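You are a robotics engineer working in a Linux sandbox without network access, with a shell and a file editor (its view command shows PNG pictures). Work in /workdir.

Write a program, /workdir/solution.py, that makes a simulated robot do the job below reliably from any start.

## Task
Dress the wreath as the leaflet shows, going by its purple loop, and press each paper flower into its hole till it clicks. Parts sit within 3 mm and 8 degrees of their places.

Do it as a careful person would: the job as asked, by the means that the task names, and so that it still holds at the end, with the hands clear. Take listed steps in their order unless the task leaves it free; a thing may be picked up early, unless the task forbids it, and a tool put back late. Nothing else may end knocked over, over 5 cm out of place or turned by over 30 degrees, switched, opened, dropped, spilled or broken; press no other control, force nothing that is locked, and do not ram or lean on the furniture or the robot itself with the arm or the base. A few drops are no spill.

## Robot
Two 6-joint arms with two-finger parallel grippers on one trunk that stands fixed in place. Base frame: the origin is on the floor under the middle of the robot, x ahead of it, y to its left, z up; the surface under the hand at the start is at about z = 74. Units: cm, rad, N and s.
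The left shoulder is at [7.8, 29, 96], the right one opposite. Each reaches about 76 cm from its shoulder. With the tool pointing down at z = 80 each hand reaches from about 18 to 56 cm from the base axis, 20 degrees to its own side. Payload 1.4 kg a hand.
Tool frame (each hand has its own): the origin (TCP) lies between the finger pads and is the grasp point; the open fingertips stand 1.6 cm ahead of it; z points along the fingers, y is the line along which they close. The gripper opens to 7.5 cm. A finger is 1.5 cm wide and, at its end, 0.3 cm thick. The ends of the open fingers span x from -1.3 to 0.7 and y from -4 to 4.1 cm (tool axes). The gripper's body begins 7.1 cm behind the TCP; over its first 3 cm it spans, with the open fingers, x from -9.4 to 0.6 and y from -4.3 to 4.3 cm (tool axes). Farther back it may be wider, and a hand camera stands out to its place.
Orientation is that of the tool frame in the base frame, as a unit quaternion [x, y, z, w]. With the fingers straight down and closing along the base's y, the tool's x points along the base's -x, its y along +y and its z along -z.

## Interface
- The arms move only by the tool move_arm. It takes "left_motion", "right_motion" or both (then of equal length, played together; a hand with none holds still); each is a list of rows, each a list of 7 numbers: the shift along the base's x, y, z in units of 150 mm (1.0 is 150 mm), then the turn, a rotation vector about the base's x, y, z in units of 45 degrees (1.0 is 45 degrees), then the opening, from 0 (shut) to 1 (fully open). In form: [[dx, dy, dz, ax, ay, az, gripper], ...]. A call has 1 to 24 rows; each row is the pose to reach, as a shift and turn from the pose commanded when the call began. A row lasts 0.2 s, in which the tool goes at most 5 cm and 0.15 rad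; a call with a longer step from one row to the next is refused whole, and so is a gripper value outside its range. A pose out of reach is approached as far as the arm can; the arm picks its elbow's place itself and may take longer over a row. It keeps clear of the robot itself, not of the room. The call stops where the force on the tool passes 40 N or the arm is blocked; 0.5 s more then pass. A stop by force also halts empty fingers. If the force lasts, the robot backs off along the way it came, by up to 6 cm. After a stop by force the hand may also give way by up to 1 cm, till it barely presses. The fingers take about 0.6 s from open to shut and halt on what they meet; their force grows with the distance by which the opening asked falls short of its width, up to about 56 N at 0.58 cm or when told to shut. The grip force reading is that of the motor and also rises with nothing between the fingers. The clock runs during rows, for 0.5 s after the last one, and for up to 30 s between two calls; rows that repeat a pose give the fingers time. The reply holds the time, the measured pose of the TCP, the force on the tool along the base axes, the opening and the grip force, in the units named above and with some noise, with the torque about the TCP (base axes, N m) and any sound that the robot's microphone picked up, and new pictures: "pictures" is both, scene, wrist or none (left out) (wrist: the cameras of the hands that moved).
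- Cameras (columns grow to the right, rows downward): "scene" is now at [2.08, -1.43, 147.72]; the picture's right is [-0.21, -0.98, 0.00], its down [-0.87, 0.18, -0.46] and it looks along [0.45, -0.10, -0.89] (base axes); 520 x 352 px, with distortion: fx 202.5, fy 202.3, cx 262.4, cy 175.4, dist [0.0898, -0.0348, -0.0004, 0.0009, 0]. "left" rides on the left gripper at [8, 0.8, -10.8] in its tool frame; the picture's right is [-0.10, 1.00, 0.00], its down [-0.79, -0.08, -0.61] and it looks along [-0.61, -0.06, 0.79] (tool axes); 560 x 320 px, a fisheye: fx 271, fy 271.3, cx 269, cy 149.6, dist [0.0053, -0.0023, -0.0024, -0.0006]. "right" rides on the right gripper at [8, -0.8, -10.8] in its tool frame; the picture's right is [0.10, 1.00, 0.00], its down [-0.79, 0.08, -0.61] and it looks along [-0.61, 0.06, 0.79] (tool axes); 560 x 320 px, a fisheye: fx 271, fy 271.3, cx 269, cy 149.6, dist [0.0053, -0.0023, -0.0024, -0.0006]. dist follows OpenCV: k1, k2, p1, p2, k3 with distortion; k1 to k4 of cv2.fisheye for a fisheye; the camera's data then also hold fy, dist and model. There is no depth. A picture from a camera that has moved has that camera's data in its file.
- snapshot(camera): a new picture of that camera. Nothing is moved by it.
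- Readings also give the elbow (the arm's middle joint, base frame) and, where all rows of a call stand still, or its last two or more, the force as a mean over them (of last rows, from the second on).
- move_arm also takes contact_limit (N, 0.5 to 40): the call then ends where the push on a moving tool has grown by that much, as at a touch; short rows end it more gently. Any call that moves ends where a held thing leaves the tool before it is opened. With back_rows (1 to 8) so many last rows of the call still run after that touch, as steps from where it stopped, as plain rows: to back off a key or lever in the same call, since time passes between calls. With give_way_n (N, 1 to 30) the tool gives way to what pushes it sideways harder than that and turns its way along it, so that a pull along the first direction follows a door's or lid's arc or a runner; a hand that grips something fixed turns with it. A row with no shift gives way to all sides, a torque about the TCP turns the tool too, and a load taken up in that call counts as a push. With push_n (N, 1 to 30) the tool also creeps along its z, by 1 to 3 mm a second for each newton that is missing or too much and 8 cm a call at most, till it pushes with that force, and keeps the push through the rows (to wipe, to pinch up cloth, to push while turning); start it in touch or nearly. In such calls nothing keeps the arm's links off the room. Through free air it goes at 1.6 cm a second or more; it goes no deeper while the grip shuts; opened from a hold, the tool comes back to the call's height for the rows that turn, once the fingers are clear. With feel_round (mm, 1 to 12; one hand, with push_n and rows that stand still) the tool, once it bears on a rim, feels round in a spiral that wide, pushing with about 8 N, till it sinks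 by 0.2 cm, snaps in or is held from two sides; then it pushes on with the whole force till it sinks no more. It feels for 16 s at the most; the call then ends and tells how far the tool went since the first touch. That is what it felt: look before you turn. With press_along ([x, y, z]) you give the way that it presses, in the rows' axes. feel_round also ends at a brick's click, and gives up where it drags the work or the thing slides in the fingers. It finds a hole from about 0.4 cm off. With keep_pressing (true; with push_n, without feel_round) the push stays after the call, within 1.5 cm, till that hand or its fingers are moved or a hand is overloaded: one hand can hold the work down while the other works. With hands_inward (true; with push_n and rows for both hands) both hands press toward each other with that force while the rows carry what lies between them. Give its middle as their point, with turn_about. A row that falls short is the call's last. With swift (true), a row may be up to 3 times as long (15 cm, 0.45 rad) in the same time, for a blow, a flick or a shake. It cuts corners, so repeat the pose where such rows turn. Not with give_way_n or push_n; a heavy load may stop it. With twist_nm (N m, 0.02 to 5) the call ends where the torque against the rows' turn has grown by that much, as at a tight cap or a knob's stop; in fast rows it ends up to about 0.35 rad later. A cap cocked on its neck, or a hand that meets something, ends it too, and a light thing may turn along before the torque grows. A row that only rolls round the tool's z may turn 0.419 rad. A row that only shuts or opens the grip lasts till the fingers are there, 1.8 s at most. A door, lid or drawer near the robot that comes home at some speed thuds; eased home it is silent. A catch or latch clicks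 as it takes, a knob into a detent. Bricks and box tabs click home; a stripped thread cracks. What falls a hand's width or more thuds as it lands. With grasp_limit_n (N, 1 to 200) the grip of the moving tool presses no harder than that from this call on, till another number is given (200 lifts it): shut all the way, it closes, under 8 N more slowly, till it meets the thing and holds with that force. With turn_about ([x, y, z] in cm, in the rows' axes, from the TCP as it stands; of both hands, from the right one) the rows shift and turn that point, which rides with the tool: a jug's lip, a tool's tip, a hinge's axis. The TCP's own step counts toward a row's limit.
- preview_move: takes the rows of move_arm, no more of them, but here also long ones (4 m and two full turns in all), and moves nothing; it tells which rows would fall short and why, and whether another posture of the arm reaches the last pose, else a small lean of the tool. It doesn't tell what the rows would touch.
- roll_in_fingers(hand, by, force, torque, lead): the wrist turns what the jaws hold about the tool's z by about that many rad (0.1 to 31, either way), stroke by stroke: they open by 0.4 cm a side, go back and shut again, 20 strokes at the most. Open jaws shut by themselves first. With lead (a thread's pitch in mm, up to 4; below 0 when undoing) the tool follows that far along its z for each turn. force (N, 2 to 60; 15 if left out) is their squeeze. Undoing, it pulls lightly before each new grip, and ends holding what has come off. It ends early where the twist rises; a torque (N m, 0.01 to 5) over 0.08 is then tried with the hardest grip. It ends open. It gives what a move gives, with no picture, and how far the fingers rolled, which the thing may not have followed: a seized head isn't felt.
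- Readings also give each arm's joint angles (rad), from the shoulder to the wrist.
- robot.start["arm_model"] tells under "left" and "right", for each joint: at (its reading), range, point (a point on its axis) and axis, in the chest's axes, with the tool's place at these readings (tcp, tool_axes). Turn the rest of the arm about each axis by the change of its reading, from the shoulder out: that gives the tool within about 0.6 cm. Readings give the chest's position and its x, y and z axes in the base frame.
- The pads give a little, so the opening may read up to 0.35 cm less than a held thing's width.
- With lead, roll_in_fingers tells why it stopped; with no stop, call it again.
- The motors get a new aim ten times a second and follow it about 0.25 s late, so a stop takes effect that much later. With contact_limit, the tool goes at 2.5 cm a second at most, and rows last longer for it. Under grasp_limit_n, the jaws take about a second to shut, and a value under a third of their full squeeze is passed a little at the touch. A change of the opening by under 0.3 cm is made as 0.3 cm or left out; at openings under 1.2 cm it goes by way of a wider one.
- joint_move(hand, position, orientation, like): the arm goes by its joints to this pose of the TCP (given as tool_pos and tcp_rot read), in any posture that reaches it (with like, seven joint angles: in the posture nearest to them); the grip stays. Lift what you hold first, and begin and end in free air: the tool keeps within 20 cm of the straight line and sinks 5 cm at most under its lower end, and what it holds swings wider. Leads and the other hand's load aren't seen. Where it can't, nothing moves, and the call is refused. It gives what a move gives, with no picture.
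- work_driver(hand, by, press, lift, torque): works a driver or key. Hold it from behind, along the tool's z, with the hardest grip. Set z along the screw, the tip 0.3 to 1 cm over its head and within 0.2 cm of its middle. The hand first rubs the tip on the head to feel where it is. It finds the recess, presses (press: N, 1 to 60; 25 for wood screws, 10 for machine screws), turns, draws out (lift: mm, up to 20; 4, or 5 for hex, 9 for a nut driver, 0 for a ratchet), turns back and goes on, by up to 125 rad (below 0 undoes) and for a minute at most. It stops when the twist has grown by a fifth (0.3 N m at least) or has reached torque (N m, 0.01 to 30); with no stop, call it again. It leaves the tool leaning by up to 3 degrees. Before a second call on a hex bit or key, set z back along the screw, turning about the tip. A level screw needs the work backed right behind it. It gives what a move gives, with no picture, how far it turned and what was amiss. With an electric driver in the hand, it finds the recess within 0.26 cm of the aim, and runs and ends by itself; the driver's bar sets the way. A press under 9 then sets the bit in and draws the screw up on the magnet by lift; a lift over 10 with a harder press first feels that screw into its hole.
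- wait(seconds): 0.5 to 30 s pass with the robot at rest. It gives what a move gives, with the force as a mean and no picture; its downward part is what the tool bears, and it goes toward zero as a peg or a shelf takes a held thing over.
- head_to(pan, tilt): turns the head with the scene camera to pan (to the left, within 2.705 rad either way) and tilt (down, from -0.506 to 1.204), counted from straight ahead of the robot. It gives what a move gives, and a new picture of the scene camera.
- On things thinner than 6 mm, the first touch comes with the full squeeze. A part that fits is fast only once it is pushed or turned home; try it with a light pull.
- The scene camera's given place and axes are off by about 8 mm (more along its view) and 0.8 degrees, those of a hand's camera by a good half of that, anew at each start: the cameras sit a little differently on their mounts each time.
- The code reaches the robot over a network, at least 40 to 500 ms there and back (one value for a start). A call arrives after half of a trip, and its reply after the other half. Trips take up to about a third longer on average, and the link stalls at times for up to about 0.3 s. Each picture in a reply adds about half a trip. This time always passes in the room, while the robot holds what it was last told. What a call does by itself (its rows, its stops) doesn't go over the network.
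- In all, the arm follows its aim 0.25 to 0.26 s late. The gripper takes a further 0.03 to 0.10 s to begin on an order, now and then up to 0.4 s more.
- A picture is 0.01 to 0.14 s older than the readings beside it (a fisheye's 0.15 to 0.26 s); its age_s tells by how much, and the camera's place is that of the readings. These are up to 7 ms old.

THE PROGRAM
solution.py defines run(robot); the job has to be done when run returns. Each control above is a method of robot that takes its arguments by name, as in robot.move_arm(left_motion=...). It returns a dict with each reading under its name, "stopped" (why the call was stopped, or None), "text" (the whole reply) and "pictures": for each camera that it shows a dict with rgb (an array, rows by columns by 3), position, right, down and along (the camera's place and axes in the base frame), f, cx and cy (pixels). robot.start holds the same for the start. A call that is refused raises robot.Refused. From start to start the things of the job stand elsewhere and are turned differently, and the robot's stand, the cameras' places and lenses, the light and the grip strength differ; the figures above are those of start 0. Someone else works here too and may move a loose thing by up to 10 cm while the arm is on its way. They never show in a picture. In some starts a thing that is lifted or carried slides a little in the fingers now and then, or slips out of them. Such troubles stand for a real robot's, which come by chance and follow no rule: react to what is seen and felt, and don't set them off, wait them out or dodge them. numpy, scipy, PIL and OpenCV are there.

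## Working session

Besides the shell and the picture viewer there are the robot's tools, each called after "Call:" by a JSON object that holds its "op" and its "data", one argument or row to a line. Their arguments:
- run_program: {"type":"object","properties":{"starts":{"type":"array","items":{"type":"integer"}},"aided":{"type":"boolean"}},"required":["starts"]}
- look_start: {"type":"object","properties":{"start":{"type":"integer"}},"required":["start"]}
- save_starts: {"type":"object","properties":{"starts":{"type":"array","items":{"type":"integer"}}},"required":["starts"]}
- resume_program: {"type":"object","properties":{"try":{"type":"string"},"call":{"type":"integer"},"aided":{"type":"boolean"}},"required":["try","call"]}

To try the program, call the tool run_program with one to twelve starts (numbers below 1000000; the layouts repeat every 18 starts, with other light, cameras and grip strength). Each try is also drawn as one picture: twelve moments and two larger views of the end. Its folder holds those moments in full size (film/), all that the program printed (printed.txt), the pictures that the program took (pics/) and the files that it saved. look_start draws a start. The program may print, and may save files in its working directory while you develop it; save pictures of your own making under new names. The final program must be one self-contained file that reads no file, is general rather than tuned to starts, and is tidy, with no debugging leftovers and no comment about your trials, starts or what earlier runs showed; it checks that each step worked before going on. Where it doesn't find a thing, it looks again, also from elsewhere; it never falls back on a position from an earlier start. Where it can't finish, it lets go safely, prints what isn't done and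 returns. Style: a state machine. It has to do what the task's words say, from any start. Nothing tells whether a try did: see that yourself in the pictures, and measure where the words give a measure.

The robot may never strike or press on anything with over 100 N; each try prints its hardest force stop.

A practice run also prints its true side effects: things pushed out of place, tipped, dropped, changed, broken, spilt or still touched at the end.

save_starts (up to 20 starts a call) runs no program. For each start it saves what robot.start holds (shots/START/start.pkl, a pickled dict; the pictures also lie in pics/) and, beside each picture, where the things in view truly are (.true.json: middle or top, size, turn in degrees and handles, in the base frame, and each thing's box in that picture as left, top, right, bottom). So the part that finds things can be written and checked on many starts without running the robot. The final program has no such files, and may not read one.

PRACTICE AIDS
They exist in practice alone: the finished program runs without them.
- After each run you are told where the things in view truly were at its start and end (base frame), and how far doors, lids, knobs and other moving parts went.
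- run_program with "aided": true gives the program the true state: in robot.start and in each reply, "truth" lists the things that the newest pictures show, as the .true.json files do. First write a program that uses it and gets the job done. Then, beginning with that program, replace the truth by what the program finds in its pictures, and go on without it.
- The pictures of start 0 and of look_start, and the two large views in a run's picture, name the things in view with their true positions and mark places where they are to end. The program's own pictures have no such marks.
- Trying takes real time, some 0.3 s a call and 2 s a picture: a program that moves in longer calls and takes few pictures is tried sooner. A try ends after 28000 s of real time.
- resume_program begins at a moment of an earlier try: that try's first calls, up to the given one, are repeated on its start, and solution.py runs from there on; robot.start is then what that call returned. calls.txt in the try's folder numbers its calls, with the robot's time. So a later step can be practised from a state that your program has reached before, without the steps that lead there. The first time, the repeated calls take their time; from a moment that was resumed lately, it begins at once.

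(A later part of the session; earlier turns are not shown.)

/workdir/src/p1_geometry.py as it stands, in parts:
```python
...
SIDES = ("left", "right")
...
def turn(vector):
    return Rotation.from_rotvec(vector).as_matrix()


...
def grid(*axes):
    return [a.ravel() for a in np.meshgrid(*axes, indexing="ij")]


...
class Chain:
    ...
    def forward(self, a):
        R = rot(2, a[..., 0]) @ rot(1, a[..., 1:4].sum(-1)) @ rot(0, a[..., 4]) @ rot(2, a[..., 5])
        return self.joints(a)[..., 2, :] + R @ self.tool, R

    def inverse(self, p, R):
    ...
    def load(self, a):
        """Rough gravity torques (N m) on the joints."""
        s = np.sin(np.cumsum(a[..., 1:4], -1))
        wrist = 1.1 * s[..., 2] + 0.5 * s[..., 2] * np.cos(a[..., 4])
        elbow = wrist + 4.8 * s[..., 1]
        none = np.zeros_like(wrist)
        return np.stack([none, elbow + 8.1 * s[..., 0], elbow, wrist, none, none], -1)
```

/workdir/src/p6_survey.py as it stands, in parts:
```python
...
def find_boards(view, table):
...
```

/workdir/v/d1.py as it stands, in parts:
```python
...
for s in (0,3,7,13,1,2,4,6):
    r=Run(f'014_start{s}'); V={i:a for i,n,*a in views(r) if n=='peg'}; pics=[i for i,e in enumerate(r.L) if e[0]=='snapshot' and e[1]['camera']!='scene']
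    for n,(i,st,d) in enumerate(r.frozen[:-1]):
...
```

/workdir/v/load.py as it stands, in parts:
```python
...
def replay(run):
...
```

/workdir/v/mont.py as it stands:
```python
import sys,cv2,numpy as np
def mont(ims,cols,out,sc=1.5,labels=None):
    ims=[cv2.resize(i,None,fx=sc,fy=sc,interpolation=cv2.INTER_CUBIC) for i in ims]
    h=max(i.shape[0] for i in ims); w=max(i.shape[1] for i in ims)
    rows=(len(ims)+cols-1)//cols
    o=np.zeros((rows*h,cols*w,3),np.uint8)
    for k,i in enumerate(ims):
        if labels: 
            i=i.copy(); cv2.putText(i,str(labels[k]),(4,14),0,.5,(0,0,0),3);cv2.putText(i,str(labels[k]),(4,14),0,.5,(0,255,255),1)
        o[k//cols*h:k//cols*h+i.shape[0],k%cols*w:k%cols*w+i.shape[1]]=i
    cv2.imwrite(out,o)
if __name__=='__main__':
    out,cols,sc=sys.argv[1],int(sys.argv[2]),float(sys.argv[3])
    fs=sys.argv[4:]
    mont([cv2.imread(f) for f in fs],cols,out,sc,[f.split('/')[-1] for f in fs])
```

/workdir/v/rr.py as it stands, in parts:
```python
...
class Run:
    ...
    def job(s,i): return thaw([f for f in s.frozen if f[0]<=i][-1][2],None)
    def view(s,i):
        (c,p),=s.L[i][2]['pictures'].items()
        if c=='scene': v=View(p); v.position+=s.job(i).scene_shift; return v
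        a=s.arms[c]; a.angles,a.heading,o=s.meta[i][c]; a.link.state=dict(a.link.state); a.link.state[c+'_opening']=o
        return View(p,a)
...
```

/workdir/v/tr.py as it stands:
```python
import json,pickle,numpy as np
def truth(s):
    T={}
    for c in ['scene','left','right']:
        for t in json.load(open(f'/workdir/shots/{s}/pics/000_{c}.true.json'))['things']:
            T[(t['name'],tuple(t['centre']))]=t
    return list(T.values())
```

```bash
cd /workdir && cat src/p9_job.py
```

```text
# ---------------------------------------------------------------- the job

class Job:
    """A state machine. Each state is a method that returns the next one, or None at the end."""

    HEAD_POSES = ((0, 1.05), (0, 0.8), (0.3, 0.95), (-0.3, 0.95))
    PARKED = np.array([1.25, -0.1, 1.5, 1.5, 0, 0])
    GRIP_FORCE = 20
    MOST_TRIES = 8

    def __init__(self, robot):
        self.link, self.world = Link(robot), World()
        self.arms = list(self.link.arms.values())
        self.scene_shift = np.zeros(3)
        self.sweeps = 0
        self.flower = self.hold = None
        self.glimpses = []
        self.outlook = self.grasp = self.hole = self.heading = self.clicks = None

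    # Steps that the states share.

    def travel(self, arm, goal, rest=3):
        arm.go(goal, plan_route(self.world, arm, goal, self.hold if arm is self.arm else None), rest)
        return np.abs(arm.angles - goal).max() < 0.1

    def park(self, arm):
        goal = self.PARKED * [arm.sense, 1, 1, 1, 1, 1]
        for _ in range(3):
            if np.abs(arm.angles - goal).max() < 0.1 or self.travel(arm, goal, rest=0):
                return
            self.rise(arm, 6)

    def rise(self, arm, by):
        """Straight up, or up and back where the arm is at full stretch."""
        p, _ = arm.pose()
        back = unit((arm.chain.base - p) * [1, 1, 0])
        return any(arm.line(p + by * (UP + share * back), step=1.5, rest=2) for share in (0, 0.5))

    def scene(self):
        view = View(self.link.call("snapshot", camera="scene")["pictures"]["scene"])
        view.position += self.scene_shift
        return view

    def look_at(self, target, distance, other_ray=None):
        self.arm.grip = 1.0
        self.travel(self.arm, plan_view(self.world, self.arm, target, distance, other_ray))
        return self.arm.look()

    def update_ring(self, view):
        ring = find_ring(view, self.world.ring)
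        if ring is not None:
            if abs(wrap(ring[2] - self.world.ring[2])) < 0.12:
                ring[2] = self.world.ring[2]  # the hands' cameras know it better
            self.world.ring = ring

    def calibrate(self, arm):
        """Find the arm's errors from looks at the ring. Gives the ring's pose, or None."""
        views = []
        for angles in plan_calibration(self.world, arm):
            self.travel(arm, angles, rest=4)
            views.append(arm.look())
        self.park(arm)
        sights = [(view, *found) for view in views if (found := number_eyelets(view, self.world.ring[2]))]
        if len(sights) < 5:
            return None
        ring, misfit = fit_arm(arm, sights, find_fingertips(views))
        return ring if misfit < 1.8 else None

    def holds(self):
        """Whether the fingers have a bloom between them."""
        return self.arm.opening > self.hold.kind.width - 1.5

    def over(self, point):
        """The tool's pose that holds the flower upright with its tip at a point."""
        R = holding(self.hold, self.heading)
        return point - R @ self.hold.tip, R

    def let_go(self):
        self.hold = None
        self.arm.set_grip(self.arm.opening + 1.1, rest=2)
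        self.rise(self.arm, 7)
        return self.survey

    # The states.

    def prepare(self):
        """Find the wreath, read the leaflet and calibrate the arms."""
        world = self.world
        for arm in self.arms:
            arm.resume()
            self.park(arm)
        for pan, tilt in self.HEAD_POSES:
            view = View(self.link.call("head_to", pan=pan, tilt=tilt)["pictures"]["scene"])
            world.ring = find_ring(view)
            world.pattern = None if world.ring is None else read_leaflet(view, world.ring)
            if world.pattern:
                break
        else:
            print("Could not find the wreath and read the leaflet.")
            return None
        self.link.call("head_to", pan=self.HEAD_POSES[0][0], tilt=self.HEAD_POSES[0][1])
        world.note_furnishings(self.scene())
        shifts = []
        for arm in self.arms:
            for _ in range(3):
                ring = self.calibrate(arm)
                self.update_ring(self.scene())
                if ring is not None:
                    shifts.append(ring[:2] - world.ring[:2])
                    world.ring[2] = ring[2]
                    break
            else:
                print(f"Could not calibrate the {arm.side} arm.")
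                return None
        shifts = [shift for shift in shifts if norm(shift) < 3.5]
        self.scene_shift[:2] = np.mean(shifts, 0) if shifts else 0
        view = self.scene()
        self.update_ring(view)
        world.note_furnishings(view)
        return self.survey

    def survey(self):
        """With the arms out of the way, see where everything is and choose the next flower."""
        world = self.world
        self.hold, self.glimpses = None, []
        for arm in self.arms:
            self.park(arm)
        view = self.scene()
        self.update_ring(view)
        world.boards = find_boards(view, world.table > 0)
        world.note_blooms(view)
        if world.missing() and self.sweeps < 4:
            return self.sweep
        flowers = [flower for flower in world.flowers if flower.tries < self.MOST_TRIES]
        if not flowers:
            return None

        def ranges(points):
            return np.array([norm((points - arm.chain.base)[..., :2]) for arm in self.arms])

        def delay(flower):  # the remote holes come first, while the hand can still lean low over the near ones
            holes = ranges(world.holes[world.free_holes(flower.colour)])
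            remotest = holes[:, holes.min(0).argmax()]
            return 0.2 * ranges(flower.waist)[remotest.argmin()] - remotest.min() + 15 * flower.tries - 20 * (flower is self.flower)

        self.flower = min(flowers, key=delay)
        holes = ranges(world.holes[world.free_holes(self.flower.colour)])
        self.arm = self.arms[np.argmin(np.maximum(ranges(self.flower.waist), 45) + 0.3 * holes.min(1))]
        return self.inspect if self.flower.axis is None else self.plan

    def sweep(self):
        """Look for the flowers that the head cannot see, beginning at the table's front edge."""
        world = self.world
        self.sweeps += 1
        for x, y in ((20, 8), (20, 34), (world.ring[0], 0), (world.ring[0], 30), (world.ring[0] + 16, 25)):
            for self.arm in self.arms:
                if world.missing():
                    world.note_blooms(self.look_at(np.array([x, world.ring[1] + self.arm.sense * y, RING_TOP]), 25))
                    self.park(self.arm)
        return self.survey

    def inspect(self):
        """Find the flower's pose from two close looks."""
        world, flower = self.world, self.flower
        flower.tries += 0.25
        self.glimpses = []
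        for _ in range(2):
            view = self.look_at(flower.waist, 17, self.glimpses[0].ray if self.glimpses else None)
            if not self.glimpses:
                world.note_blooms(view)
                world.note_boards(view)
            self.glimpses.append(Glimpse(view, flower.colour, flower.waist))
            if not self.glimpses[-1].good:
                break
        if self.locate():
            return self.plan
        world.decoys.append(flower.waist)
        world.flowers = [other for other in world.flowers if other is not flower]
        return self.survey

    def locate(self):
        """Fit the flower to the glimpses, true to the last one. False if they show no such flower."""
        flower = self.flower
        if not all(glimpse.good for glimpse in self.glimpses):
            return False
        waist, axis, slip, likeness = fit_flower(self.glimpses, flower.waist)
        if likeness < 0.6 or norm(slip) > 1.2 or not TABLE_Z < waist[2] < TABLE_Z + 9:
            return False
        flower.waist, flower.axis = waist + slip, axis
        self.world.settle(flower, self.glimpses[-1].ray)
        return True

    def plan(self):
        """Choose the arm and the grasp."""
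        world, flower = self.world, self.flower
        self.outlook = {arm: insertion_costs(world, arm, flower.colour) for arm in self.arms}
        grasps = {arm: plan_grasp(world, arm, flower, self.outlook) for arm in self.arms}
        arm = min(grasps, key=lambda arm: grasps[arm].cost - 2.5 * (arm is self.arm and bool(self.glimpses)))
        self.grasp = grasps[arm]
        if self.grasp.cost > HOPELESS + 4 * flower.tries:
            flower.tries += 1
            self.flower = None
            return self.survey
        if arm is self.arm and self.glimpses:
            return self.take
        self.park(self.arm)
        self.arm = arm
        return self.inspect if flower.tries < self.MOST_TRIES else self.survey

    def take(self):
        """Look once more from just above the flower, grip it and lift it."""
        world, arm, flower, grasp = self.world, self.arm, self.flower, self.grasp
        arm.grip = min(1.0, grasp.opening / arm.FULL_OPENING)
        arrived = self.travel(arm, arm.solve(withdrawn(grasp.p, grasp.R), grasp.R))
        view, before = arm.look(), flower.waist
        self.glimpses.append(Glimpse(view, flower.colour, before))
        if not self.locate() or norm(flower.waist - before) > 2:
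            flower.axis = None
            flower.tries += 0.5
            return self.survey
        world.note_boards(view)
        grasp = plan_grasp(world, arm, flower, self.outlook, near=grasp)
        arm.grip = min(1.0, grasp.opening / arm.FULL_OPENING)
        if arrived and arm.line(withdrawn(grasp.p, grasp.R), grasp.R):
            arm.line(grasp.p, grasp.R, rest=2)
            p, R = arm.pose()
            self.hold = Flower(flower.colour, (flower.waist - p) @ R * [1, 0, 1], flower.axis @ R, flower.tries)
            if norm(p - grasp.p) < 1:
                arm.set_grip(0, rest=6, grasp_limit_n=self.GRIP_FORCE)
                if self.holds():
                    world.flowers.remove(flower)
                    self.rise(arm, 7)
                    return self.carry
        arm.failures.append(arm.solve(grasp.p, grasp.R))
        flower.axis = None
        flower.tries += 1
        return self.let_go()

    def carry(self):
        """See how the flower sits in the fingers, and decide where it goes."""
        if not self.holds():
            return self.let_go()
        self.hold = see_hold(self.arm.look(), self.hold)
        cost, self.hole, self.heading = plan_insertion(self.world, self.arm, self.hold)
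        if cost < detour_cost(self.outlook, self.hold.kind, slant_of(self.hold.axis)) + 1.5 and self.hold.tries < self.MOST_TRIES:
            return self.approach
        return self.lay_down

    def approach(self):
        """Bring the flower over its hole, and check that neither it nor the wreath has moved."""
        arm, before = self.arm, self.hold
        before.tries += 0.25
        goal = arm.solve(*self.over(self.world.holes[self.hole] + HOVER * UP))
        if not self.travel(arm, goal):
            arm.failures.append(goal)
            before.tries += 1
            return self.carry
        view = arm.look()
        if not self.holds():
            return self.let_go()
        self.hold = see_hold(view, before)
        if self.hold.axis @ before.axis < np.cos(0.25) or norm(self.hold.waist - before.waist) > 1:
            return self.carry
        return self.thread

    def find_wreath(self):
        """The hole is not where it was: stand aside, and let the head find the wreath."""
        arm, world = self.arm, self.world
        self.hold.tries += 0.75
        self.rise(arm, HOVER)
        aside = lifted(world.ring[:2] + [-4, 34 * arm.sense], TABLE_Z + 13)
        self.travel(arm, arm.solve(aside, stance(bearing(aside - arm.chain.base), 0.3)), rest=0)
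        self.update_ring(self.scene())
        return self.carry

    def thread(self):
        """Set the peg into its hole. Where it meets the ring beside the hole, that tells how far from the camera it is."""
        world, arm = self.world, self.arm
        self.clicks, hole = self.link.clicks, world.holes[self.hole]
        for _ in range(7):
            swing = arm.jacobian(self.hold.tip)[:, 1]
            if not arm.line(*self.over(hole + 1.1 * swing / swing[2]), step=1.3, rest=2):
                break
            view = arm.look()
            if not self.holds():
                return self.let_go()
            hole, hold = world.note_eyelets(view, self.hole), see_peg(view, self.hold)
            if hole is None:
                return self.find_wreath
            if hold is None:
                break
            turned, self.hold = hold.axis @ self.hold.axis < np.cos(0.08), hold
            if turned:
                continue
            self.stroke(hole - 0.1 * UP)
            spot, inside = see_contact(arm.look(), hold, hole)
            ray = unit(hole - view.position)
            ahead, aside, _ = spot @ rot(2, bearing(ray))
            farther = (spot + hole - self.tip())[:2] @ ray[:2] / norm(ray[:2]) ** 2
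            if not inside and -0.5 < ahead < 0.25 and abs(aside) < 0.25:
                self.sink(0.6)
                inside = see_contact(arm.look(), hold, hole)[1]
            if inside:
                self.sink(self.tip()[2] + PEG - RING_TOP + 0.1)
                return self.press
            self.shoulder_to(RING_TOP + 1.0)
            hold.waist += np.clip(farther, -0.6, 0.6) * ray @ arm.pose()[1]
        arm.failures.append(arm.angles)
        self.hold.tries += 1
        self.rise(arm, HOVER)
        return self.lay_down

    def tip(self):
        p, R = self.arm.pose()
        return p + R @ self.hold.tip

    def shoulder_to(self, z, rest=0):
        self.arm.dip((z - self.tip()[2]) / self.arm.jacobian(self.hold.tip)[2, 1], rest)

    def sink(self, by):
        self.arm.line(self.arm.pose()[0] - by * UP, step=0.4, rest=2)

    def stroke(self, aim):
        """Aim with the wrist, then come down by the shoulder alone, so that the other joints keep their aim."""
        arm = self.arm
        for _ in range(2):
            change = np.linalg.solve(arm.jacobian(self.hold.tip)[:, [1, 3, 4]], aim - self.tip())
            arm.land(np.r_[0, 0, 0, change[1:], 0], 0.0025)
        self.shoulder_to(RING_TOP - 0.85, rest=3)

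    def press(self):
        """Press till it clicks. A flower that does not is let go for a moment, so that it stands straight."""
        arm = self.arm
        for _ in range(3):
            for force in (21, 26, 31):
                if self.link.clicks == self.clicks:
                    arm.press(self.hold.tip, -np.outer([0.6 * force, 0.85 * force] + [force] * 4 + [0.5 * force, 6], UP))
            arm.press(self.hold.tip, [0 * UP], rest=1)
            if self.link.clicks > self.clicks:
                self.world.seated.add(self.hole)
                return self.let_go()
            if not self.holds():
                return self.let_go()
            if not see_contact(arm.look(), self.hold, self.world.holes[self.hole])[1]:
                self.hold.tries += 1
                self.rise(arm, HOVER)
                return self.carry
            arm.set_grip(arm.opening + 0.9, rest=4)
            arm.set_grip(0, rest=6, grasp_limit_n=self.GRIP_FORCE)
        self.flower = self.world.in_hole(self.hole)
        self.flower.tries = self.hold.tries + 1
        self.world.flowers.append(self.flower)
        return self.let_go()

    def lay_down(self):
        """Lay the flower where an arm can take it in a better grip."""
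        world, arm, hold = self.world, self.arm, self.hold
        for _ in range(3):
            _, p, R = plan_lay_down(world, arm, hold, self.outlook)
            if self.travel(arm, arm.solve(p + 6.5 * UP, R), rest=1) and (not self.holds() or arm.line(p, R, step=0.8, rest=2)):
                break
            arm.failures.append(arm.solve(p, R))
        if self.holds():
            self.flower = Flower(hold.colour, p + R @ hold.waist, R @ hold.axis, hold.tries + 0.25)
            world.settle(self.flower, -UP)
            world.flowers.append(self.flower)
        return self.let_go()

    def finish(self):
        """Leave the hands empty and clear, and say what is not done."""
        if self.hold:
            self.lay_down()
        for arm in self.arms:
            self.park(arm)
        left = [k + 1 for k in range(HOLES) if k not in self.world.seated]
        print(f"Not done: holes {left}, counted clockwise from the loop." if left else "Every flower has clicked into its hole.")


def run(robot):
    job = Job(robot)
    state = job.prepare
    for _ in range(600):
        state = state()
        if state is None:
            break
    job.finish()
```

```bash
cd /workdir && cat dev/log.py dev/exp.py dev/watch.py dev/e10.py dev/mk.sh; cat v/s3.py v/s5.py; cat v/rr.py
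```

```text
# ---------------------------------------------------------------- DEV
import pickle, traceback, time
np.set_printoptions(suppress=True, linewidth=220, precision=2)
class Logged:
    def __init__(s, robot):
        s._r = robot; s.start = robot.start; s.Refused = robot.Refused; s.log = [('start', {}, robot.start)]; s.notes = []
        s.truth = robot.start.get('truth', [])
    def __getattr__(s, name):
        f = getattr(s._r, name)
        def call(**k):
            try: r = f(**k)
            except s.Refused as e:
                s.note('REFUSED', name, e); raise
            s.log.append((name, k, r))
            if r.get('truth'): s.truth = r['truth']
            return r
        return call
    def note(s, *a):
        s.notes.append(f'{len(s.log)-1}: ' + ' '.join(str(np.round(x, 2)) if isinstance(x, (float, np.ndarray)) else str(x) for x in a))
    def save(s):
        pickle.dump(s.log, open('log.pkl', 'wb')); open('notes.txt', 'w').write('\n'.join(s.notes) + '\n')
def extra(r):
    return [l for l in r['text'].split('\n') if l and not l.startswith(('left_', 'right_', 'chest', 'head pan', 'clock', 'pictures', 'stops so far', 'stopped in', 'left joints allow', 'right joints allow'))]
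def true_ring(W):
    a = np.radians(W['yaw'] + 90); return np.array([W['centre'][0] - .9 * np.cos(a), W['centre'][1] - .9 * np.sin(a), a])
def calibrate_truth(link, R, side):
    arm = link.arms[side]
    W = [t for t in R.start['truth'] if 'leafy' in t['name']][0]; ring = true_ring(W)
    c = np.r_[ring[:2], RING_TOP]; rng = np.random.default_rng(0); n = 3000
    Rt = stance(bearing(c - arm.chain.base) + rng.uniform(-1.5, 1.5, n), rng.uniform(-.4, .7, n)) @ rot(2, rng.uniform(-.7, .7, n))
    look = unit(arm.mount[1] @ [0, -.25, 1]); p = c - apply(Rt, arm.mount[0] + look * rng.uniform(22, 36, n)[:, None])
    a = arm.solve(p, Rt); cam = p + Rt @ arm.mount[0]
    ok = (arm.chain.room(a) > .15) & (p[:, 2] > 87) & (cam[:, 2] > 88) & (p[:, 0] < ring[0] + 8) & ((Rt @ look)[:, 2] < -.6) & (cam[:, 0] > 18)
    a = a[ok]; ch = [a[np.argmin(norm(a - a.mean(0)))]]
    for _ in range(6): ch.append(a[np.argmax(norm((a[:, None] - np.array(ch)) * [2, 2, 2, 1, 1, .7]).min(1))])
    ch.sort(key=lambda a: a[5]); sights = []; views = []
    for a in ch:
        hop(arm, a, rest=4); v = arm.look(); views.append(v); m = number_eyelets(v, ring[2])
        if m: sights.append((v, *m))
    got, q = fit_arm(arm, sights, find_fingertips(views))
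    ring = true_ring(near(R, c, 'leafy'))
    arm.errors[13:15] += ring[:2] - got[:2]
    R.note('calib', side, len(sights), 'q', float(q), 'ring off', (got - ring) * [1, 1, 57.3], np.degrees(arm.errors[:6]), arm.errors[6:9], arm.errors[13:])
    R.note('ERRORS', side, arm.errors.tolist())
    return ring
def hop(arm, a, rest=0):
    for lift in (0, .15, .3, .45):
        mid = (arm.angles + a) / 2 - [0, lift, lift / 2, -1.5 * lift, 0, 0]
        p, M = arm.chain.forward(np.vstack([np.linspace(arm.angles, mid, 9), np.linspace(mid, a, 9)]))
        z = np.minimum(p[:, 2], (p + M @ arm.mount[0])[:, 2])
        if z.min() > min(85, z[0] - .3, z[-1] - .3): break
    if lift: arm.go(mid)
    return arm.go(a, rest)
def park(link, side):
    arm = link.arms[side]; hop(arm, np.array([1.25 * arm.sense, -.1, 1.5, 1.5, 0, 0]))
def state(link, R, side, tag=''):
    arm = link.arms[side]; p, M = arm.pose(); r = link.state
    R.note(tag, 'p', p, 'lean', float(np.degrees(np.arccos(-M[2, 2]))), 'lag', ((arm.angles - arm.command) * 1000).round().astype(int), 'F', r[side + '_wrist_force'], 'o', r[side + '_opening'], r[side + '_gripper_force'], r['stopped'] or '', extra(r) or '')
def near(R, p, name='head'):
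    T = [t for t in R.truth if name in t['name']]
    if not T: return None
    return min(T, key=lambda t: norm(np.array(t['centre']) - p))
def tell(R, p):
    t = near(R, p); W = near(R, p, 'leafy')
    if t: R.note('   truth', t['name'][:5], t['centre'], 'tilt', t['tilt'], 'foot', t['foot_top_z'][0], 'wreath', W and W['centre'][:2], W and W['yaw'])
    return t
def restore(R, run, call):
    "link as it was after that call of an earlier try"
    L = pickle.load(open(f'/workdir/runs/{run}/log.pkl', 'rb')); now = R.start; R.start = L[0][2]; link = Link(R); R.start = now
    cmd = {s: link.arms[s].chain.forward(link.arms[s].angles) for s in SIDES}
    for name, k, r in L[1:call + 1]:
        if 'clock' in r:
            link.state = r
            for a in link.arms.values(): a.update()
        if name == 'joint_move': cmd[k['hand']] = np.array(k['position']), Rotation.from_quat(k['orientation']).as_matrix()
        for s in SIDES:
            if s + '_motion' in k:
                m = np.array(k[s + '_motion'][-1]); cmd[s] = cmd[s][0] + 15 * m[:3], turn(m[3:6] * np.pi / 4) @ cmd[s][1]; link.arms[s].grip = m[6]
    for s in SIDES: link.arms[s].command = link.arms[s].chain.inverse(*cmd[s])
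    for l in open(f'/workdir/runs/{run}/notes.txt'):
        if 'ERRORS' in l: link.arms[l.split()[2]].errors = np.array(eval(l[l.index('['):]))
    R.note('restored', list(now.keys())[-6:], link.state['clock'], now.get('clock'))
    return link


import io, copy, zlib
class _Pick(pickle.Pickler):
    def persistent_id(s, o):
        if isinstance(o, Logged): return 'robot'
        if isinstance(o, type) and o.__name__ in ('Job', 'Link', 'Arm', 'Chain', 'World', 'Flower', 'Glimpse', 'Grasp', 'Kind', 'View'): return o.__name__
def freeze(job):
    b = io.BytesIO(); st = job.link.state; job.link.state = {k: v for k, v in st.items() if k != 'pictures'}
    _Pick(b).dump(job); job.link.state = st
    return zlib.compress(b.getvalue(), 1)
def thaw(data, R):
    class U(pickle.Unpickler):
        def persistent_load(s, n): return R if n == 'robot' else globals()[n]
    return U(io.BytesIO(zlib.decompress(data))).load()
def hook(owner, name):
    def deco(f):
        old = owner[name] if isinstance(owner, dict) else getattr(owner, name)
        new = lambda *a, **k: f(old, *a, **k)
        new.__name__ = name
        if isinstance(owner, dict): owner[name] = new
        else: setattr(owner, name, new)
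    return deco
deg = lambda x: int(round(float(np.degrees(x))))
def fl(f):
    return f'{f.colour} {f.waist.round(1)} ' + ('?' if f.axis is None else f't{deg(np.arccos(np.clip(f.axis[2], -1, 1)))} az{deg(bearing(f.axis))}') + f' tries {f.tries}'
def hd(h): return f'waist {h.waist.round(2)} slant {deg(slant_of(h.axis))} skew {deg(np.arcsin(h.axis[1]))} tip {h.tip.round(2)}'
def tr(R, p):
    t = near(R, p)
    return 'truth none' if not t else f"truth {t['name'][:5]} {t['centre']} t{t['tilt']}"
def watch(R):
    R.views = []
    G = globals()
    @hook(Job, 'locate')
    def _(old, s):
        ok = old(s); f = s.flower
        c = f.waist if f.axis is None else f.tip + f.kind.height / 2 * f.axis
        R.note('   locate', ok, len(s.glimpses), fl(f), 'centre', c.round(1), tr(R, c)); return ok
    @hook(G, 'fit_flower')
    def _(old, *a):
        r = old(*a); R.note('   fit t', deg(np.arccos(r[1][2])), r[0], 'slip', r[2], 'like', float(r[3])); return r
    @hook(G, 'plan_grasp')
    def _(old, w, arm, f, *a, **k):
        g = old(w, arm, f, *a, **k); ax = f.axis @ g.R; c, r = balls(arm, arm.solve(g.p, g.R), g.p, g.R, g.opening); gap = w.distance(c) - r
        R.note('   grasp', arm.side, 'cost', float(g.cost), 'head/lean/side', [deg(x) for x in g.numbers[:3]], g.numbers[3:], 'slant', deg(slant_of(ax)), 'skew', deg(np.arcsin(ax[1])), 'gap', float(gap.min()), gap.argmin()); return g
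    @hook(G, 'plan_lay_down')
    def _(old, w, arm, h, *a):
        r = old(w, arm, h, *a); R.note('   lay', float(r[0]), r[1] + r[2] @ h.waist, 'tilt', deg(np.arccos((r[2] @ h.axis)[2])), 'az', deg(bearing(r[2] @ h.axis))); return r
    @hook(G, 'see_hold')
    def _(old, v, h):
        r = old(v, h); n = r[0] if isinstance(r, tuple) else r; p, M = v.arm.pose(); c = p + M @ (n.tip + n.kind.height / 2 * n.axis)
        R.note('   hold', hd(h), '->', hd(n), 'o', v.arm.opening, 'tilt', deg(np.arccos((M @ n.axis)[2])), c.round(1), tr(R, c)); return r
    @hook(G, 'locate_peg')
    def _(old, v, tip, axis, *a):
        r = old(v, tip, axis, *a); R.peg = (r[0] - landmarks(v, tip, axis)).ravel().round(1), round(float(r[1]), 2); return r
    @hook(G, 'see_peg')
    def _(old, v, h, **k):
        r = old(v, h, **k); R.views.append((len(R.log) - 1, 'peg', h.moved(np.zeros(6)), r and r.moved(np.zeros(6))))
        if not k or not r: p, M = v.arm.pose(); R.note('   peg', *R.peg, r and hd(r), r and f'tilt {deg(np.arccos((M @ r.axis)[2]))}', tr(R, p)[-4:])
        return r
    @hook(G, 'see_contact')
    def _(old, v, h, hole):
        r = old(v, h, hole); p, M = v.arm.pose(); F = rot(2, bearing(hole - v.position)); R.views.append((len(R.log) - 1, 'contact', h.moved(np.zeros(6)), hole)); t = near(R, p)
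        R.note('   contact', 'IN' if r[1] else 'out', 'spot', (r[0] @ F)[:2], 'believed', (p + M @ h.tip - hole) @ F, 'true z', t and round(t['centre'][2] - t['size'][2] / 2 - RING_TOP, 2), tr(R, p)[-4:]); return r
    @hook(Arm, 'press')
    def _(old, s, point, forces, **k):
        r = old(s, point, forces, **k); f = norm(np.array(forces)).max()
        if f:
            F = s.reading('wrist_force'); s.look(); p, M = s.pose(); t = near(R, p)
            R.note('   pressed', float(f), 'lever', (s.jacobian(point)[2, 3:]).round(1), 'o', s.opening, 'true z', t and round(t['centre'][2] - t['size'][2] / 2 - RING_TOP, 2), tr(R, p)[-4:])
        return r
    @hook(G, 'fit_arm')
    def _(old, arm, sights, *a):
        r = old(arm, sights, *a); R.note('   calib', arm.side, len(sights), r[0], float(r[1]), np.degrees(arm.errors[:6]), arm.errors[6:9], arm.errors[13:]); return r
    @hook(World, 'note_eyelets')
    def _(old, s, v, k):
        b = s.ring; r = old(s, v, k); W = near(R, np.zeros(3), 'leafy')
        R.note('   eyelets', None if r is None else r - s.holes[k], 'ring', s.ring, 'moved', s.ring - b, 'true', W and true_ring(W)); return r
    @hook(Arm, 'land')
    def _(old, s, *a, **k):
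        n = len(R.log); r = old(s, *a, **k); 
        if len(R.log) - n > 5: R.note('   land', len(R.log) - n, (r[3:5] * 1000).round(1))
        return r
    @hook(Link, 'call')
    def _(old, s, control, **k):
        r = old(s, control, **k); e = extra(r) if 'clock' in r else []
        if e or r.get('stopped'): R.note('   !!', control, r.get('stopped') or '', e)
        return r
def drive(R, job, state, until=None):
    R.frozen = []; t0 = time.process_time()
    try:
        for _ in range(600):
            name = state.__name__; R.frozen.append((len(R.log) - 1, name, freeze(job)))
            R.note(name.upper(), 'clock', job.link.state['clock'], job.arm.side, fl(job.flower) if job.flower else '', 'hole', job.hole, 'cpu', round(time.process_time() - t0))
            state = state(); w = job.world
            if name == 'prepare': R.note('   pattern', w.pattern == "yellow pink white red blue yellow white pink yellow red pink yellow white blue red".split(), 'ring', w.ring, 'shift', job.scene_shift, 'boxes', w.boxes)
            if name == 'survey':
                R.note('   seated', len(w.seated), 'missing', w.missing(), 'ring', w.ring, 'boards', np.array(w.boards).ravel())
                T = [t for t in R.truth if 'head' in t['name']]; W = near(R, np.zeros(3), 'leafy')
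                if W:
                    H = hole_places(true_ring(W))
                    for f in w.flowers:
                        if norm((np.array(near(R, f.waist)['centre']) - f.waist)[:2]) > 3: R.note('   ghost', fl(f))
                    for k in w.seated:
                        t = near(R, H[k])
                        if norm((np.array(t['centre']) - H[k])[:2]) > .35 or t['tilt'] > 6 or abs(t['centre'][2] - t['size'][2] / 2 - RING_TOP + PEG) > .2: R.note('   BAD SEAT', k, H[k], t)
            if state is None or (until and until(job, name)): break
        job.finish()
    except Exception: R.note(traceback.format_exc()); print(traceback.format_exc())
    finally:
        R.note('END seated', len(job.world.seated), 'clock', job.link.state['clock']); R.save(); pickle.dump([(i, n, *[x.__dict__ if isinstance(x, Flower) else x for x in a]) for i, n, *a in R.views], open('views.pkl', 'wb')); pickle.dump(R.frozen, open('frozen.pkl', 'wb'))
def resume(R, run, call):
    i, name, data = [f for f in pickle.load(open(f'/workdir/runs/{run}/frozen.pkl', 'rb')) if f[0] == call][0]
    job = thaw(data, R); return job, getattr(job, name)
def run(robot):
    R = Logged(robot); watch(R); job = Job(R)
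    drive(R, job, job.prepare, lambda j, n: n == 'survey' and j.link.state['clock'] > 600)
#!/bin/bash
cd /workdir; cat src/p*.py dev/log.py dev/exp.py dev/watch.py "$@" > solution.py; python3 -m py_compile solution.py
exec(open('/workdir/v/s1.py').read().split("if __name__")[0])
import time
exec(open('/workdir/dev/exp.py').read())
S=[3,13]+list(range(18))+[1000,54321]; ims=[]; OUT={}
PAT="yellow pink white red blue yellow white pink yellow red pink yellow white blue red".split()
for n,s in enumerate(S):
    v=parked(f'010_start{s}') if n<2 else scene(s); T=truth(s); t0=time.time()
    ring=find_ring(v); W=true_ring([t for t in T if 'leafy' in t['name']][0])
    if ring is None: ims.append(ims[-1]*0); continue
    pat=read_leaflet(v,ring); table,tall,boxes=find_furnishings(v,ring); boards=find_boards(v,table)
    al=cv2.erode(table,disc(1))>tall
    B=find_blooms(v,al)
    if 0: print(s,'ring',(ring-W)[:2],np.degrees(wrap(ring-W)[2]).round(),pat==PAT or pat,len(boxes),len(boards),'%.1fs'%(time.time()-t0))
    OUT[s]=dict(ring=ring,boards=boards,boxes=boxes,table=table,true=W)
    im=from_above(v,v.rgb,BOARD_TOP).clip(0,255).astype(np.uint8)[...,::-1].copy(); im[table==0]//=2
    P=lambda xy:((xy-PLAN[0,0])[...,::-1]/STEP).round().astype(np.int32)
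    C=np.array([[1,1],[1,-1],[-1,-1],[-1,1]])
    for b in boards: cv2.polylines(im,[P(placed(b,C*BOARD_HALF))],True,(255,0,0),1)
    for b in boxes: cv2.polylines(im,[P(placed(b[:3],C*b[3:5]))],True,(0,0,255),2)
    for q,c,p in B: cv2.circle(im,tuple(P(p[:2]).tolist()),int(q*20),(0,0,0),2)
    ims.append(im[::-1,::-1][:,60:660].copy())
    if 0: print([(c,round(float(q),2)) for q,c,p in B])
pickle.dump(OUT,open('v/survey.pkl','wb'))
mont(ims,4,'/workdir/v/a.png',.62,S)
exec(open('/workdir/v/s1.py').read().split("if __name__")[0])
import time
exec(open('/workdir/dev/exp.py').read())
PAT="yellow pink white red blue yellow white pink yellow red pink yellow white blue red".split()
SV=pickle.load(open('/workdir/v/survey.pkl','rb'))
def make(s):
    r=R0(); r.start=pickle.load(open(f'/workdir/shots/{s}/start.pkl','rb')); link=Link(r); w=World(); T=truth(s)
    w.ring=true_ring([t for t in T if 'leafy' in t['name']][0]); w.pattern=PAT
    w.boxes=[np.array([w.ring[0]+37,w.ring[1]-2,0,12,22,108])]
    return link,w,T
if __name__=='__main__':
  for s in (0,4,6,7,8,13):
    link,w,T=make(s); print(s,w.ring); t0=time.time()
    for case in ('empty','full'):
        for side,arm in link.arms.items():
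            out=[]
            for k in range(15):
                w.seated=set(range(15))-{k} if case=='full' else set()
                w.free_holes=lambda c:[k]
                out.append(min(99,insertion_costs(w,arm,PAT[k]).min()))
            print(f'  {case:5} {side:5}',' '.join('%4.1f'%o for o in out))
    print(time.time()-t0)
exec(open('/workdir/v/load.py').read())
for f in ('log','exp','watch'): exec(open(f'/workdir/dev/{f}.py').read())
class Run:
    def __init__(s,name):
        s.name=name; d='/workdir/runs/'+name; s.frozen=pickle.load(open(d+'/frozen.pkl','rb')); j=s.job(10**6); s.L=[]; s.meta={}
        s.arms=j.link.arms
        for i,n,k,r,link in replay(d):
            s.L.append((n,k,r)); s.meta[i]={sd:(a.angles.copy(),a.heading.copy(),a.opening) for sd,a in link.arms.items()}
    def job(s,i): return thaw([f for f in s.frozen if f[0]<=i][-1][2],None)
    def view(s,i):
        (c,p),=s.L[i][2]['pictures'].items()
        if c=='scene': v=View(p); v.position+=s.job(i).scene_shift; return v
        a=s.arms[c]; a.angles,a.heading,o=s.meta[i][c]; a.link.state=dict(a.link.state); a.link.state[c+'_opening']=o
        return View(p,a)
    def truth(s,i): return s.L[i][2].get('truth',[])
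def u8(x): return np.clip(x,0,255).astype(np.uint8)
def views(r):
    V=pickle.load(open(f'/workdir/runs/{r.name}/views.pkl','rb'))
    return [(i,n,*[Flower(**x) if isinstance(x,dict) else x for x in a]) for i,n,*a in V]
def nearest(r,i,p,name='head'):
    T=[t for t in r.truth(i) if name in t['name']]
    return min(T,key=lambda t:norm(np.array(t['centre'])-p)) if T else None
```

```bash
cd /workdir && cat v/s1.py | head -40; cat v/load.py; cat > v/s7.py <<'E'
exec(open('/workdir/v/rr.py').read())
import sys
ims=[]
for name in sys.argv[1:]:
    r=Run(name)
    idx=[i for i,(n,k,x) in enumerate(r.L) if n=='snapshot' and k.get('camera')=='scene']
    out=[]
    for i in idx[3:]:
        j=r.job(i); w=j.world
        if w.table is None: continue
        v=r.view(i); b=find_boards(v,w.table>0); out.append((i,np.array(b).ravel().round(1)))
    print(name); 
    for o in out[:8]: print('  ',*o)
    print('  truth',[(t['name'],t['centre'],t['yaw']) for t in r.L[0][2]['truth'] if 'head' not in t['name']])
E
python3 v/s7.py 014_start0 014_start1 014_start2 014_start3 014_start4 014_start6 014_start7 014_start13
```

```text
exec(open('/workdir/v/load.py').read())
exec(open('/workdir/v/tr.py').read())
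def scene(s): return View(pickle.load(open(f'/workdir/shots/{s}/start.pkl','rb'))['pictures']['scene'])
def parked(run,i=5): return View(pickle.load(open(f'/workdir/runs/{run}/log.pkl','rb'))[i][2]['pictures']['scene'])
X,Y=np.meshgrid(np.arange(95,8,-.25),np.arange(80,-80,-.25),indexing='ij')
def top(v,z,im=None): return sample(v.rgb if im is None else im,v.project(np.dstack([X,Y,0*X+z])))
if __name__=='__main__':
    V=[parked('010_start3'),parked('010_start13'),scene(1),scene(6),scene(8),scene(10)]
    mont([top(v,76.2).clip(0,255).astype(np.uint8)[...,::-1].copy() for v in V],2,'/workdir/v/a.png',1.2,list('abcdef'))
    for s in range(18):
        W=[t for t in truth(s) if 'leafy' in t['name']][0]; print(s,W['centre'][:2],W['yaw']+90,end='; ')
import glob,pickle,sys,warnings
for f in sorted(glob.glob('/workdir/src/p*.py')): exec(compile(open(f).read(),f,'exec'))
np.set_printoptions(suppress=True,linewidth=220,precision=2)
sys.path.insert(0,'/workdir/v')
from mont import mont
class R0: pass
def replay(run):
    "yields (index,name,kwargs,reply,link)"
    L=pickle.load(open(run+'/log.pkl','rb')); r0=R0(); r0.start=L[0][2]; link=Link(r0)
    for i,e in enumerate(L):
        r=e[2]
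        if 'clock' in r:
            link.state=r
            for a in link.arms.values(): a.update()
        yield i,e[0],e[1],r,link
014_start0
   43 [ 37.2  16.2   0.   37.3 -42.7   0. ]
   44 [ 37.3  16.3   0.   37.3 -42.7   0. ]
   56 [ 37.3  16.3  -0.   37.3 -42.7   0. ]
   69 [ 37.2  16.3   0.   37.3 -42.7   0. ]
   147 [ 37.7 -42.7   0.   37.3  16.2   0. ]
   194 [ 37.3  16.3   0.   37.8 -42.8   0. ]
   227 [ 37.5 -42.7  -0.   37.3  16.3   0. ]
   239 [ 37.5 -42.7   0.   37.2  16.3  -0. ]
  truth [('leafy wreath ring', [39.1, -11.9, 75.2], -88.0)]
014_start1
   43 [ 37.7  31.    0.   37.3 -26.5   0. ]
   44 [ 37.8  31.   -0.   37.3 -26.5   0. ]
   117 [ 37.8  31.   -0.   37.3 -26.5   0. ]
   175 [ 37.7  31.   -0.   37.2 -26.5  -0. ]
   258 [ 37.7  31.   -0.   37.3 -26.5  -0. ]
   275 [ 37.8  31.    0.   37.3 -26.5  -0. ]
   279 [ 37.8  31.   -0.   37.2 -26.5  -0. ]
   283 [ 37.7  31.   -0.   37.2 -26.5  -0. ]
  truth [('leafy wreath ring', [39.6, -2.4, 75.2], 88.0)]
014_start2
   43 [ 42.8 -32.2   0.   42.   26.2   0. ]
   44 [ 42.8 -32.2   0.   42.   26.2   0. ]
   57 [ 42.8 -32.2   0.   42.   26.2   0. ]
   70 [ 42.7 -32.2   0.   42.   26.3  -0. ]
   114 [ 42.8 -32.2   0.   42.   26.2   0. ]
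   126 [ 42.8 -32.2   0.   42.   26.2   0. ]
   144 [ 42.8 -32.3  -0.   42.   26.2   0. ]
   199 [ 42.8 -32.3   0.   42.   26.2   0. ]
  truth [('leafy wreath ring', [45.2, -2.9, 75.2], -94.0)]
014_start3
   42 [ 41.3 -20.4   0.1  42.2  36.3  -0. ]
   43 [ 41.3 -20.4   0.1  42.2  36.2   0. ]
   95 [ 41.3 -20.4   0.1  42.2  36.2   0. ]
   107 [ 41.3 -20.4   0.1  42.2  36.3   0. ]
   161 [ 41.3 -20.4   0.1  42.2  36.2   0. ]
   223 [ 42.2  36.2   0.   41.3 -20.4   0.1]
   236 [ 41.3 -20.4   0.1  42.2  36.2   0. ]
   254 [ 41.3 -20.4   0.1  42.3  36.2  -0. ]
  truth [('leafy wreath ring', [43.5, 7.1, 75.2], -90.0)]
014_start4
   43 [ 46.9 -36.3   0.   47.4  20.8  -0. ]
   44 [ 47.5  20.8  -0.   46.8 -36.3   0. ]
   61 [ 47.5  20.8  -0.   46.8 -36.2   0. ]
   95 [ 47.5  20.8  -0.   46.8 -36.3   0. ]
   124 [ 46.8 -36.3   0.   47.5  20.8  -0. ]
   136 [ 47.5  20.8  -0.   46.8 -36.3   0. ]
   153 [ 47.5  20.8  -0.   47.3 -36.5   0. ]
   198 [ 47.5  20.8  -0.   47.2 -36.5  -0. ]
  truth [('leafy wreath ring', [43.8, -4.1, 75.2], 2.0)]
014_start6
   43 [ 48.  -32.1   0.   46.7  26.    0. ]
   44 [ 46.7  26.    0.   48.  -32.1   0. ]
   61 [ 46.7  26.    0.   48.1 -32.2   0. ]
   124 [ 46.7  26.    0.   48.1 -32.2   0. ]
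   141 [ 46.7  26.    0.   48.1 -32.2   0. ]
   170 [ 46.7  26.    0.   48.  -32.1   0. ]
   226 [ 46.7  26.    0.   40.5 -32.3   0. ]
   273 [ 46.7  26.    0.   48.  -32.1   0. ]
  truth [('leafy wreath ring', [51.6, 1.9, 75.2], -88.0)]
014_start7
   43 [ 47.2  10.8   0.   45.8 -46.4  -0. ]
   44 [ 47.3  10.7   0.   45.8 -46.4  -0. ]
   125 [ 47.2  10.7   0.   45.8 -46.4  -0. ]
   142 [ 47.3  10.8  -0.   45.8 -46.4  -0. ]
   154 [ 47.3  10.7  -0.   45.8 -46.4  -0. ]
   166 [ 47.3  10.8  -0.   45.8 -46.3  -0. ]
   178 [ 47.3  10.7  -0.   45.9 -46.3  -0. ]
   195 [ 47.3  10.7   0.   46.  -46.3  -0. ]
  truth [('leafy wreath ring', [47.6, -17.9, 75.2], -86.0)]
014_start13
   44 [ 37.5 -21.5   0.   33.6  32.5  -0.2]
   45 [ 37.5 -21.5   0.   33.6  32.5  -0.2]
   52 [ 33.6  32.5  -0.2  37.5 -21.5   0. ]
   64 [ 37.5 -21.5   0.   33.8  32.4  -0.2]
   81 [ 37.6 -21.5   0.   33.8  32.3  -0.2]
   116 [ 37.6 -21.5   0.   33.8  32.3  -0.2]
   200 [ 33.7  32.3  -0.2  37.7 -21.5   0. ]
   204 [ 37.6 -21.5   0.   33.7  32.3  -0.2]
  truth [('leafy wreath ring', [39.7, 7.2, 75.2], -90.0)]
```

```bash
cd /workdir && cat v/c1.py v/c2.py; cat v/calls.py; cat v/sum.py; cat v/n.sh; cat /tmp/e.py
```

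```text
exec(open('/workdir/v/rr.py').read())
def contacts(run,starts):
    out=[]
    for s in starts:
        r=Run(f'{run}_start{s}'); last=None
        for i,n,a,b in views(r):
            if n=='peg': last=i
            else:
                v=r.view(i); t=nearest(r,i,v.arm.pose()[0]); z=t['centre'][2]-t['size'][2]/2*np.cos(np.radians(t['tilt']))-RING_TOP
                out.append(dict(s=s,i=i,view=v,before=r.view(last),hold=a,hole=b,z=z,tilt=t['tilt'],pose=r.view(i).arm.pose()))
    return out
if __name__=='__main__':
    C=contacts('014',(0,3,7,13,1,2,4,6)); print(len(C))
    C.sort(key=lambda c:-c['z']); ims=[];lab=[]
    sel=[c for c in C if c['z']>-.15][::4]+[c for c in C if -1.05<c['z']<=-.15][::2]
    for c in sel:
        p,M=c['pose']; q=c['view'].project(p+M@c['hold'].tip); x,y=q.round().astype(int)
        im=cv2.resize(u8(c['view'].rgb[y-10:y+26,x-18:x+18,::-1]),None,fx=4,fy=4,interpolation=cv2.INTER_CUBIC)
        cv2.circle(im,tuple(((q-[x-18,y-10])*4+1.5).round().astype(int).tolist()),1,(255,0,0),-1)
        ims.append(im); lab.append(f"{c['s']}/{c['i']} {c['z']:.2f}")
    mont(ims,10,'/workdir/v/a.png',1,lab)
exec(open('/workdir/v/c1.py').read().split("\nif __name")[0])
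C=contacts('014',(0,3,7,13,1,2,4,6)); C.sort(key=lambda c:-c['z'])
class A:
    def __init__(s,p): s.p=p
    def pose(s): return s.p
rows=[]
for c in C:
    v=c['view']; v.arm=A(c['pose']); p,M=c['pose']; h=c['hold']; hole=c['hole']
    spot,ins=see_contact(v,h,hole); tip=p+M@h.tip; axis=M@h.axis; mid=v.on_level(v.project(tip),RING_TOP)-spot; F=rot(2,bearing(hole-v.position)); a,b,_=spot@F
    if a>-.3 or c['z']<-1.05: continue
    line=v.on_level(v.project(tip+np.linspace(-.6,1,81)[:,None]*axis),RING_TOP); rel=(line-mid)@F; rad=norm(rel)
    col=sample(v.rgb,v.project(line)); band=(rel[:,0]<0)&(np.abs(rad-.5)<.12)
    ang=np.radians([-80,-70,-60,60,70,80])+np.pi; side=np.array([sample(v.rgb,v.project(mid+q*np.c_[np.cos(ang),np.sin(ang),0*ang]@F.T)) for q in (.42,.48,.54,.6)])[...,:2].sum(-1).max(0)
    L=col[:,:2].sum(-1); fa=L[band].max()/np.sqrt(side[:3].mean()*side[3:].mean()) if band.any() else -1
    inner=(rel[:,0]<.1)&(rad<.3); fb=L[band].max()/L[inner].min() if band.any() and inner.any() else -1
    e=sample(v.rgb,v.project(tip+np.linspace(.05,.2,4)[:,None]*axis)); g=((e[:,1]-e[:,0])/(e[:,1]+e[:,0])).mean()
    rows.append(f"{c['s']:2}/{c['i']:3} z{c['z']:5.2f} s{a:5.2f} {b:5.2f} A{fa:5.2f} B{fb:5.2f} g{g:5.2f}")
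n=(len(rows)+1)//2
for i in range(n): print(rows[i],' | ',rows[i+n] if i+n<len(rows) else '')
# python3 v/calls.py run a b [run a b ...]
exec(open('/workdir/v/rr.py').read())
A=sys.argv[1:]
for name,a,b in zip(A[::3],map(int,A[1::3]),map(int,A[2::3])):
    r=Run(name); print('==',name)
    for i in range(a,b+1):
        n,k,rep=r.L[i]; sd=next((s for s in SIDES if s+'_motion' in k),k.get('hand') or k.get('camera'))
        if sd not in SIDES: print(i,n,sd); continue
        ang,h,o=r.meta[i][sd]; p,M=r.arms[sd].pose(ang,h); m=k.get(sd+'_motion')
        print(i,n[:5],sd[0],len(m) if m else '', 'g%.2f'%m[-1][6] if m else '','p',p.round(1),'lean',deg(np.arccos(-M[2,2])),'o',o,rep.get(sd+'_gripper_force'),'F',rep.get(sd+'_wrist_force'),'ang',np.degrees(ang).round().astype(int),(rep.get('stopped') or '')[:60])
# compact story of a run: python3 v/sum.py 014_start1 [from to]
import sys,re
for name in sys.argv[1].split(','):
    a,b=(int(sys.argv[2]),int(sys.argv[3])) if len(sys.argv)>3 else (0,99999); out=''
    for l in open(f'/workdir/runs/{name}/notes.txt'):
        m=re.match(r'(\d+): +(.*)',l)
        if not m:
            if 'Error' in l or 'File' in l: out+='\n'+l.strip()
            continue
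        i,t=int(m[1]),re.sub(' +',' ',m[2]); w=t.split()
        if not a<=i<=b: continue
        k=w[0]
        if k=='INSPECT': out+=f'\n{i} I {w[3][0]} {w[4]}'
        elif k=='SWEEP': out+=f'\n{i} SWEEP'
        elif k=='locate':
            if w[1]=='False': out+=' NOFIT'
            elif w[2]=='2': out+=' '+re.search(r' t\d+',t)[0].strip()+'/'+w[-1]+'@'+','.join(str(round(float(x))) for x in re.search(r'\[([^]]*)\]',t)[1].split()[:2])
        elif k=='TAKE': out+=f' T{g}'
        elif k=='grasp': g=w[1][0]+w[3] if 'g' not in dir() or last!='grasp' or float(w[3])<float(g[1:]) else g
        elif k=='CARRY': out+=' C'
        elif k=='hold': out+='('+','.join(re.findall(r'(?:slant|skew) (-?\d+)',t)[-2:])+')'
        elif k=='THREAD': out+=f' TH{w[-3]}'
        elif k=='contact': out+=' '+('+' if w[1]=='IN' else '-')+re.search(r'true z (\S+)',t)[1]
        elif k=='pressed': out+=f' P{w[1][:2]}:'+re.search(r'true z (\S+)',t)[1]+w[-1]
        elif k=='LAY_DOWN': out+=' LAY'
        elif k=='FIND_WREATH': out+=' FINDW'
        elif k=='!!': out+=' !'+('snap' if 'snap' in t else 'body' if "robot's body" in t else 'blocked' if 'blocked' in t else 'FORCE' if 'passed its limit' in t else 'LEFT' if 'left the tool' in t else t[3:90])
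        elif k=='seated' and t.split('boards')[1].count('.')!=6: out+=f' boards{t.split("boards")[1].count(".")//3}'
        elif k in('ghost','BAD','REFUSED'): out+=' '+t[:50]
        elif k=='END': out+='\n'+t
        elif k=='pattern' and w[1]!='True': out+=' WRONG PATTERN'
        last=k
    print('==',name,out)
#!/bin/bash
# v/n.sh run from to [grep]
awk -F: -v a=$2 -v b=$3 '($1+0>=a && $1+0<=b && $1 ~ /^[0-9]+$/) || $1 !~ /^[0-9]+$/' /workdir/runs/$1/notes.txt | grep -E "${4:-.}" | sed -E 's/ +/ /g; s/\[ /[/g; s/ \]/]/g; s/ cpu [0-9]+//; s/head.lean.side/hls/; s/the commanded pose is now the measured one//; s/hand out of reach, approached as far as the arm can//' | cut -c1-${W:-190}
def sub(f,a,b,cnt=1):
    s=open(f).read(); assert s.count(a)>=1,(f,a); open(f,'w').write(s.replace(a,b) if cnt==0 else s.replace(a,b,cnt))
def cut(f,a,b,new):
    s=open(f).read(); i=s.index(a); j=len(s) if b is None else s.index(b,i); open(f,'w').write(s[:i]+new+s[j:])
```

```bash
cd /workdir && cat > v/g1.py <<'E'
exec(open('/workdir/v/load.py').read())
import matplotlib; matplotlib.use('Agg'); import matplotlib.pyplot as plt
def commands(run):
    "yield i,side,arm,angles before,angles after,rows(joint),reply"
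    cmd=None
    for i,n,k,r,link in replay('/workdir/runs/'+run):
        if cmd is None: cmd={s:link.arms[s].chain.forward(link.arms[s].angles) for s in SIDES}; prev={s:link.arms[s].angles for s in SIDES}
        if n=='joint_move': cmd[k['hand']]=np.array(k['position']),Rotation.from_quat(k['orientation']).as_matrix()
        for s in SIDES:
            a=link.arms[s]
            if s+'_motion' in k:
                m=np.array(k[s+'_motion']); P=cmd[s][0]+15*m[:,:3]; Q=turn(m[:,3:6]*np.pi/4)@cmd[s][1]
                rows=a.chain.inverse(P,Q); cmd[s]=P[-1],Q[-1]
                yield i,s,a,prev[s],a.angles,rows,r
            prev[s]=a.angles
if __name__=='__main__':
    runs=[f'014_start{s}' for s in (0,1,2,3,4,6,7,13)]
    fig,ax=plt.subplots(4,4,figsize=(16,12))
    for n,run in enumerate(runs):
        D={s:[] for s in SIDES}
        for i,s,a,b,e,rows,r in commands(run):
            if r['stopped'] or len(rows)<4 or np.abs(rows[-1]-rows[-3]).max()>1e-6: continue
            d=np.diff(rows[:,1]); d=d[np.abs(d)>2e-4]
            if not len(d) or abs(e[1]-b[1])<.01 or np.sign(d[-1])!=np.sign(e[1]-b[1]): continue
            D[s].append((a.chain.load(e)[1],rows[-1,1]-e[1],np.sign(d[-1]),a.chain.forward(e)[0][2]))
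        for m,s in enumerate(SIDES):
            x=ax.ravel()[2*n+m]; d=np.array(D[s])
            x.scatter(d[:,0],d[:,1]*1000,c=np.where(d[:,2]>0,'r','b'),s=10); l=np.linspace(0,14,9)
            for w in (1,-1): x.plot(l,1000*((0.005+0.0022*l)*w-(0.0007*l-.003)),'k')
            x.set_title(run+s); x.set_ylim(-70,60); x.grid()
    plt.tight_layout(); plt.savefig('/workdir/v/a.png',dpi=80)
E
python3 v/g1.py
```

```text
Traceback (most recent call last):
  File "/workdir/v/g1.py", line 2, in <module>
    import matplotlib; matplotlib.use('Agg'); import matplotlib.pyplot as plt
    ^^^^^^^^^^^^^^^^^
ModuleNotFoundError: No module named 'matplotlib'
```

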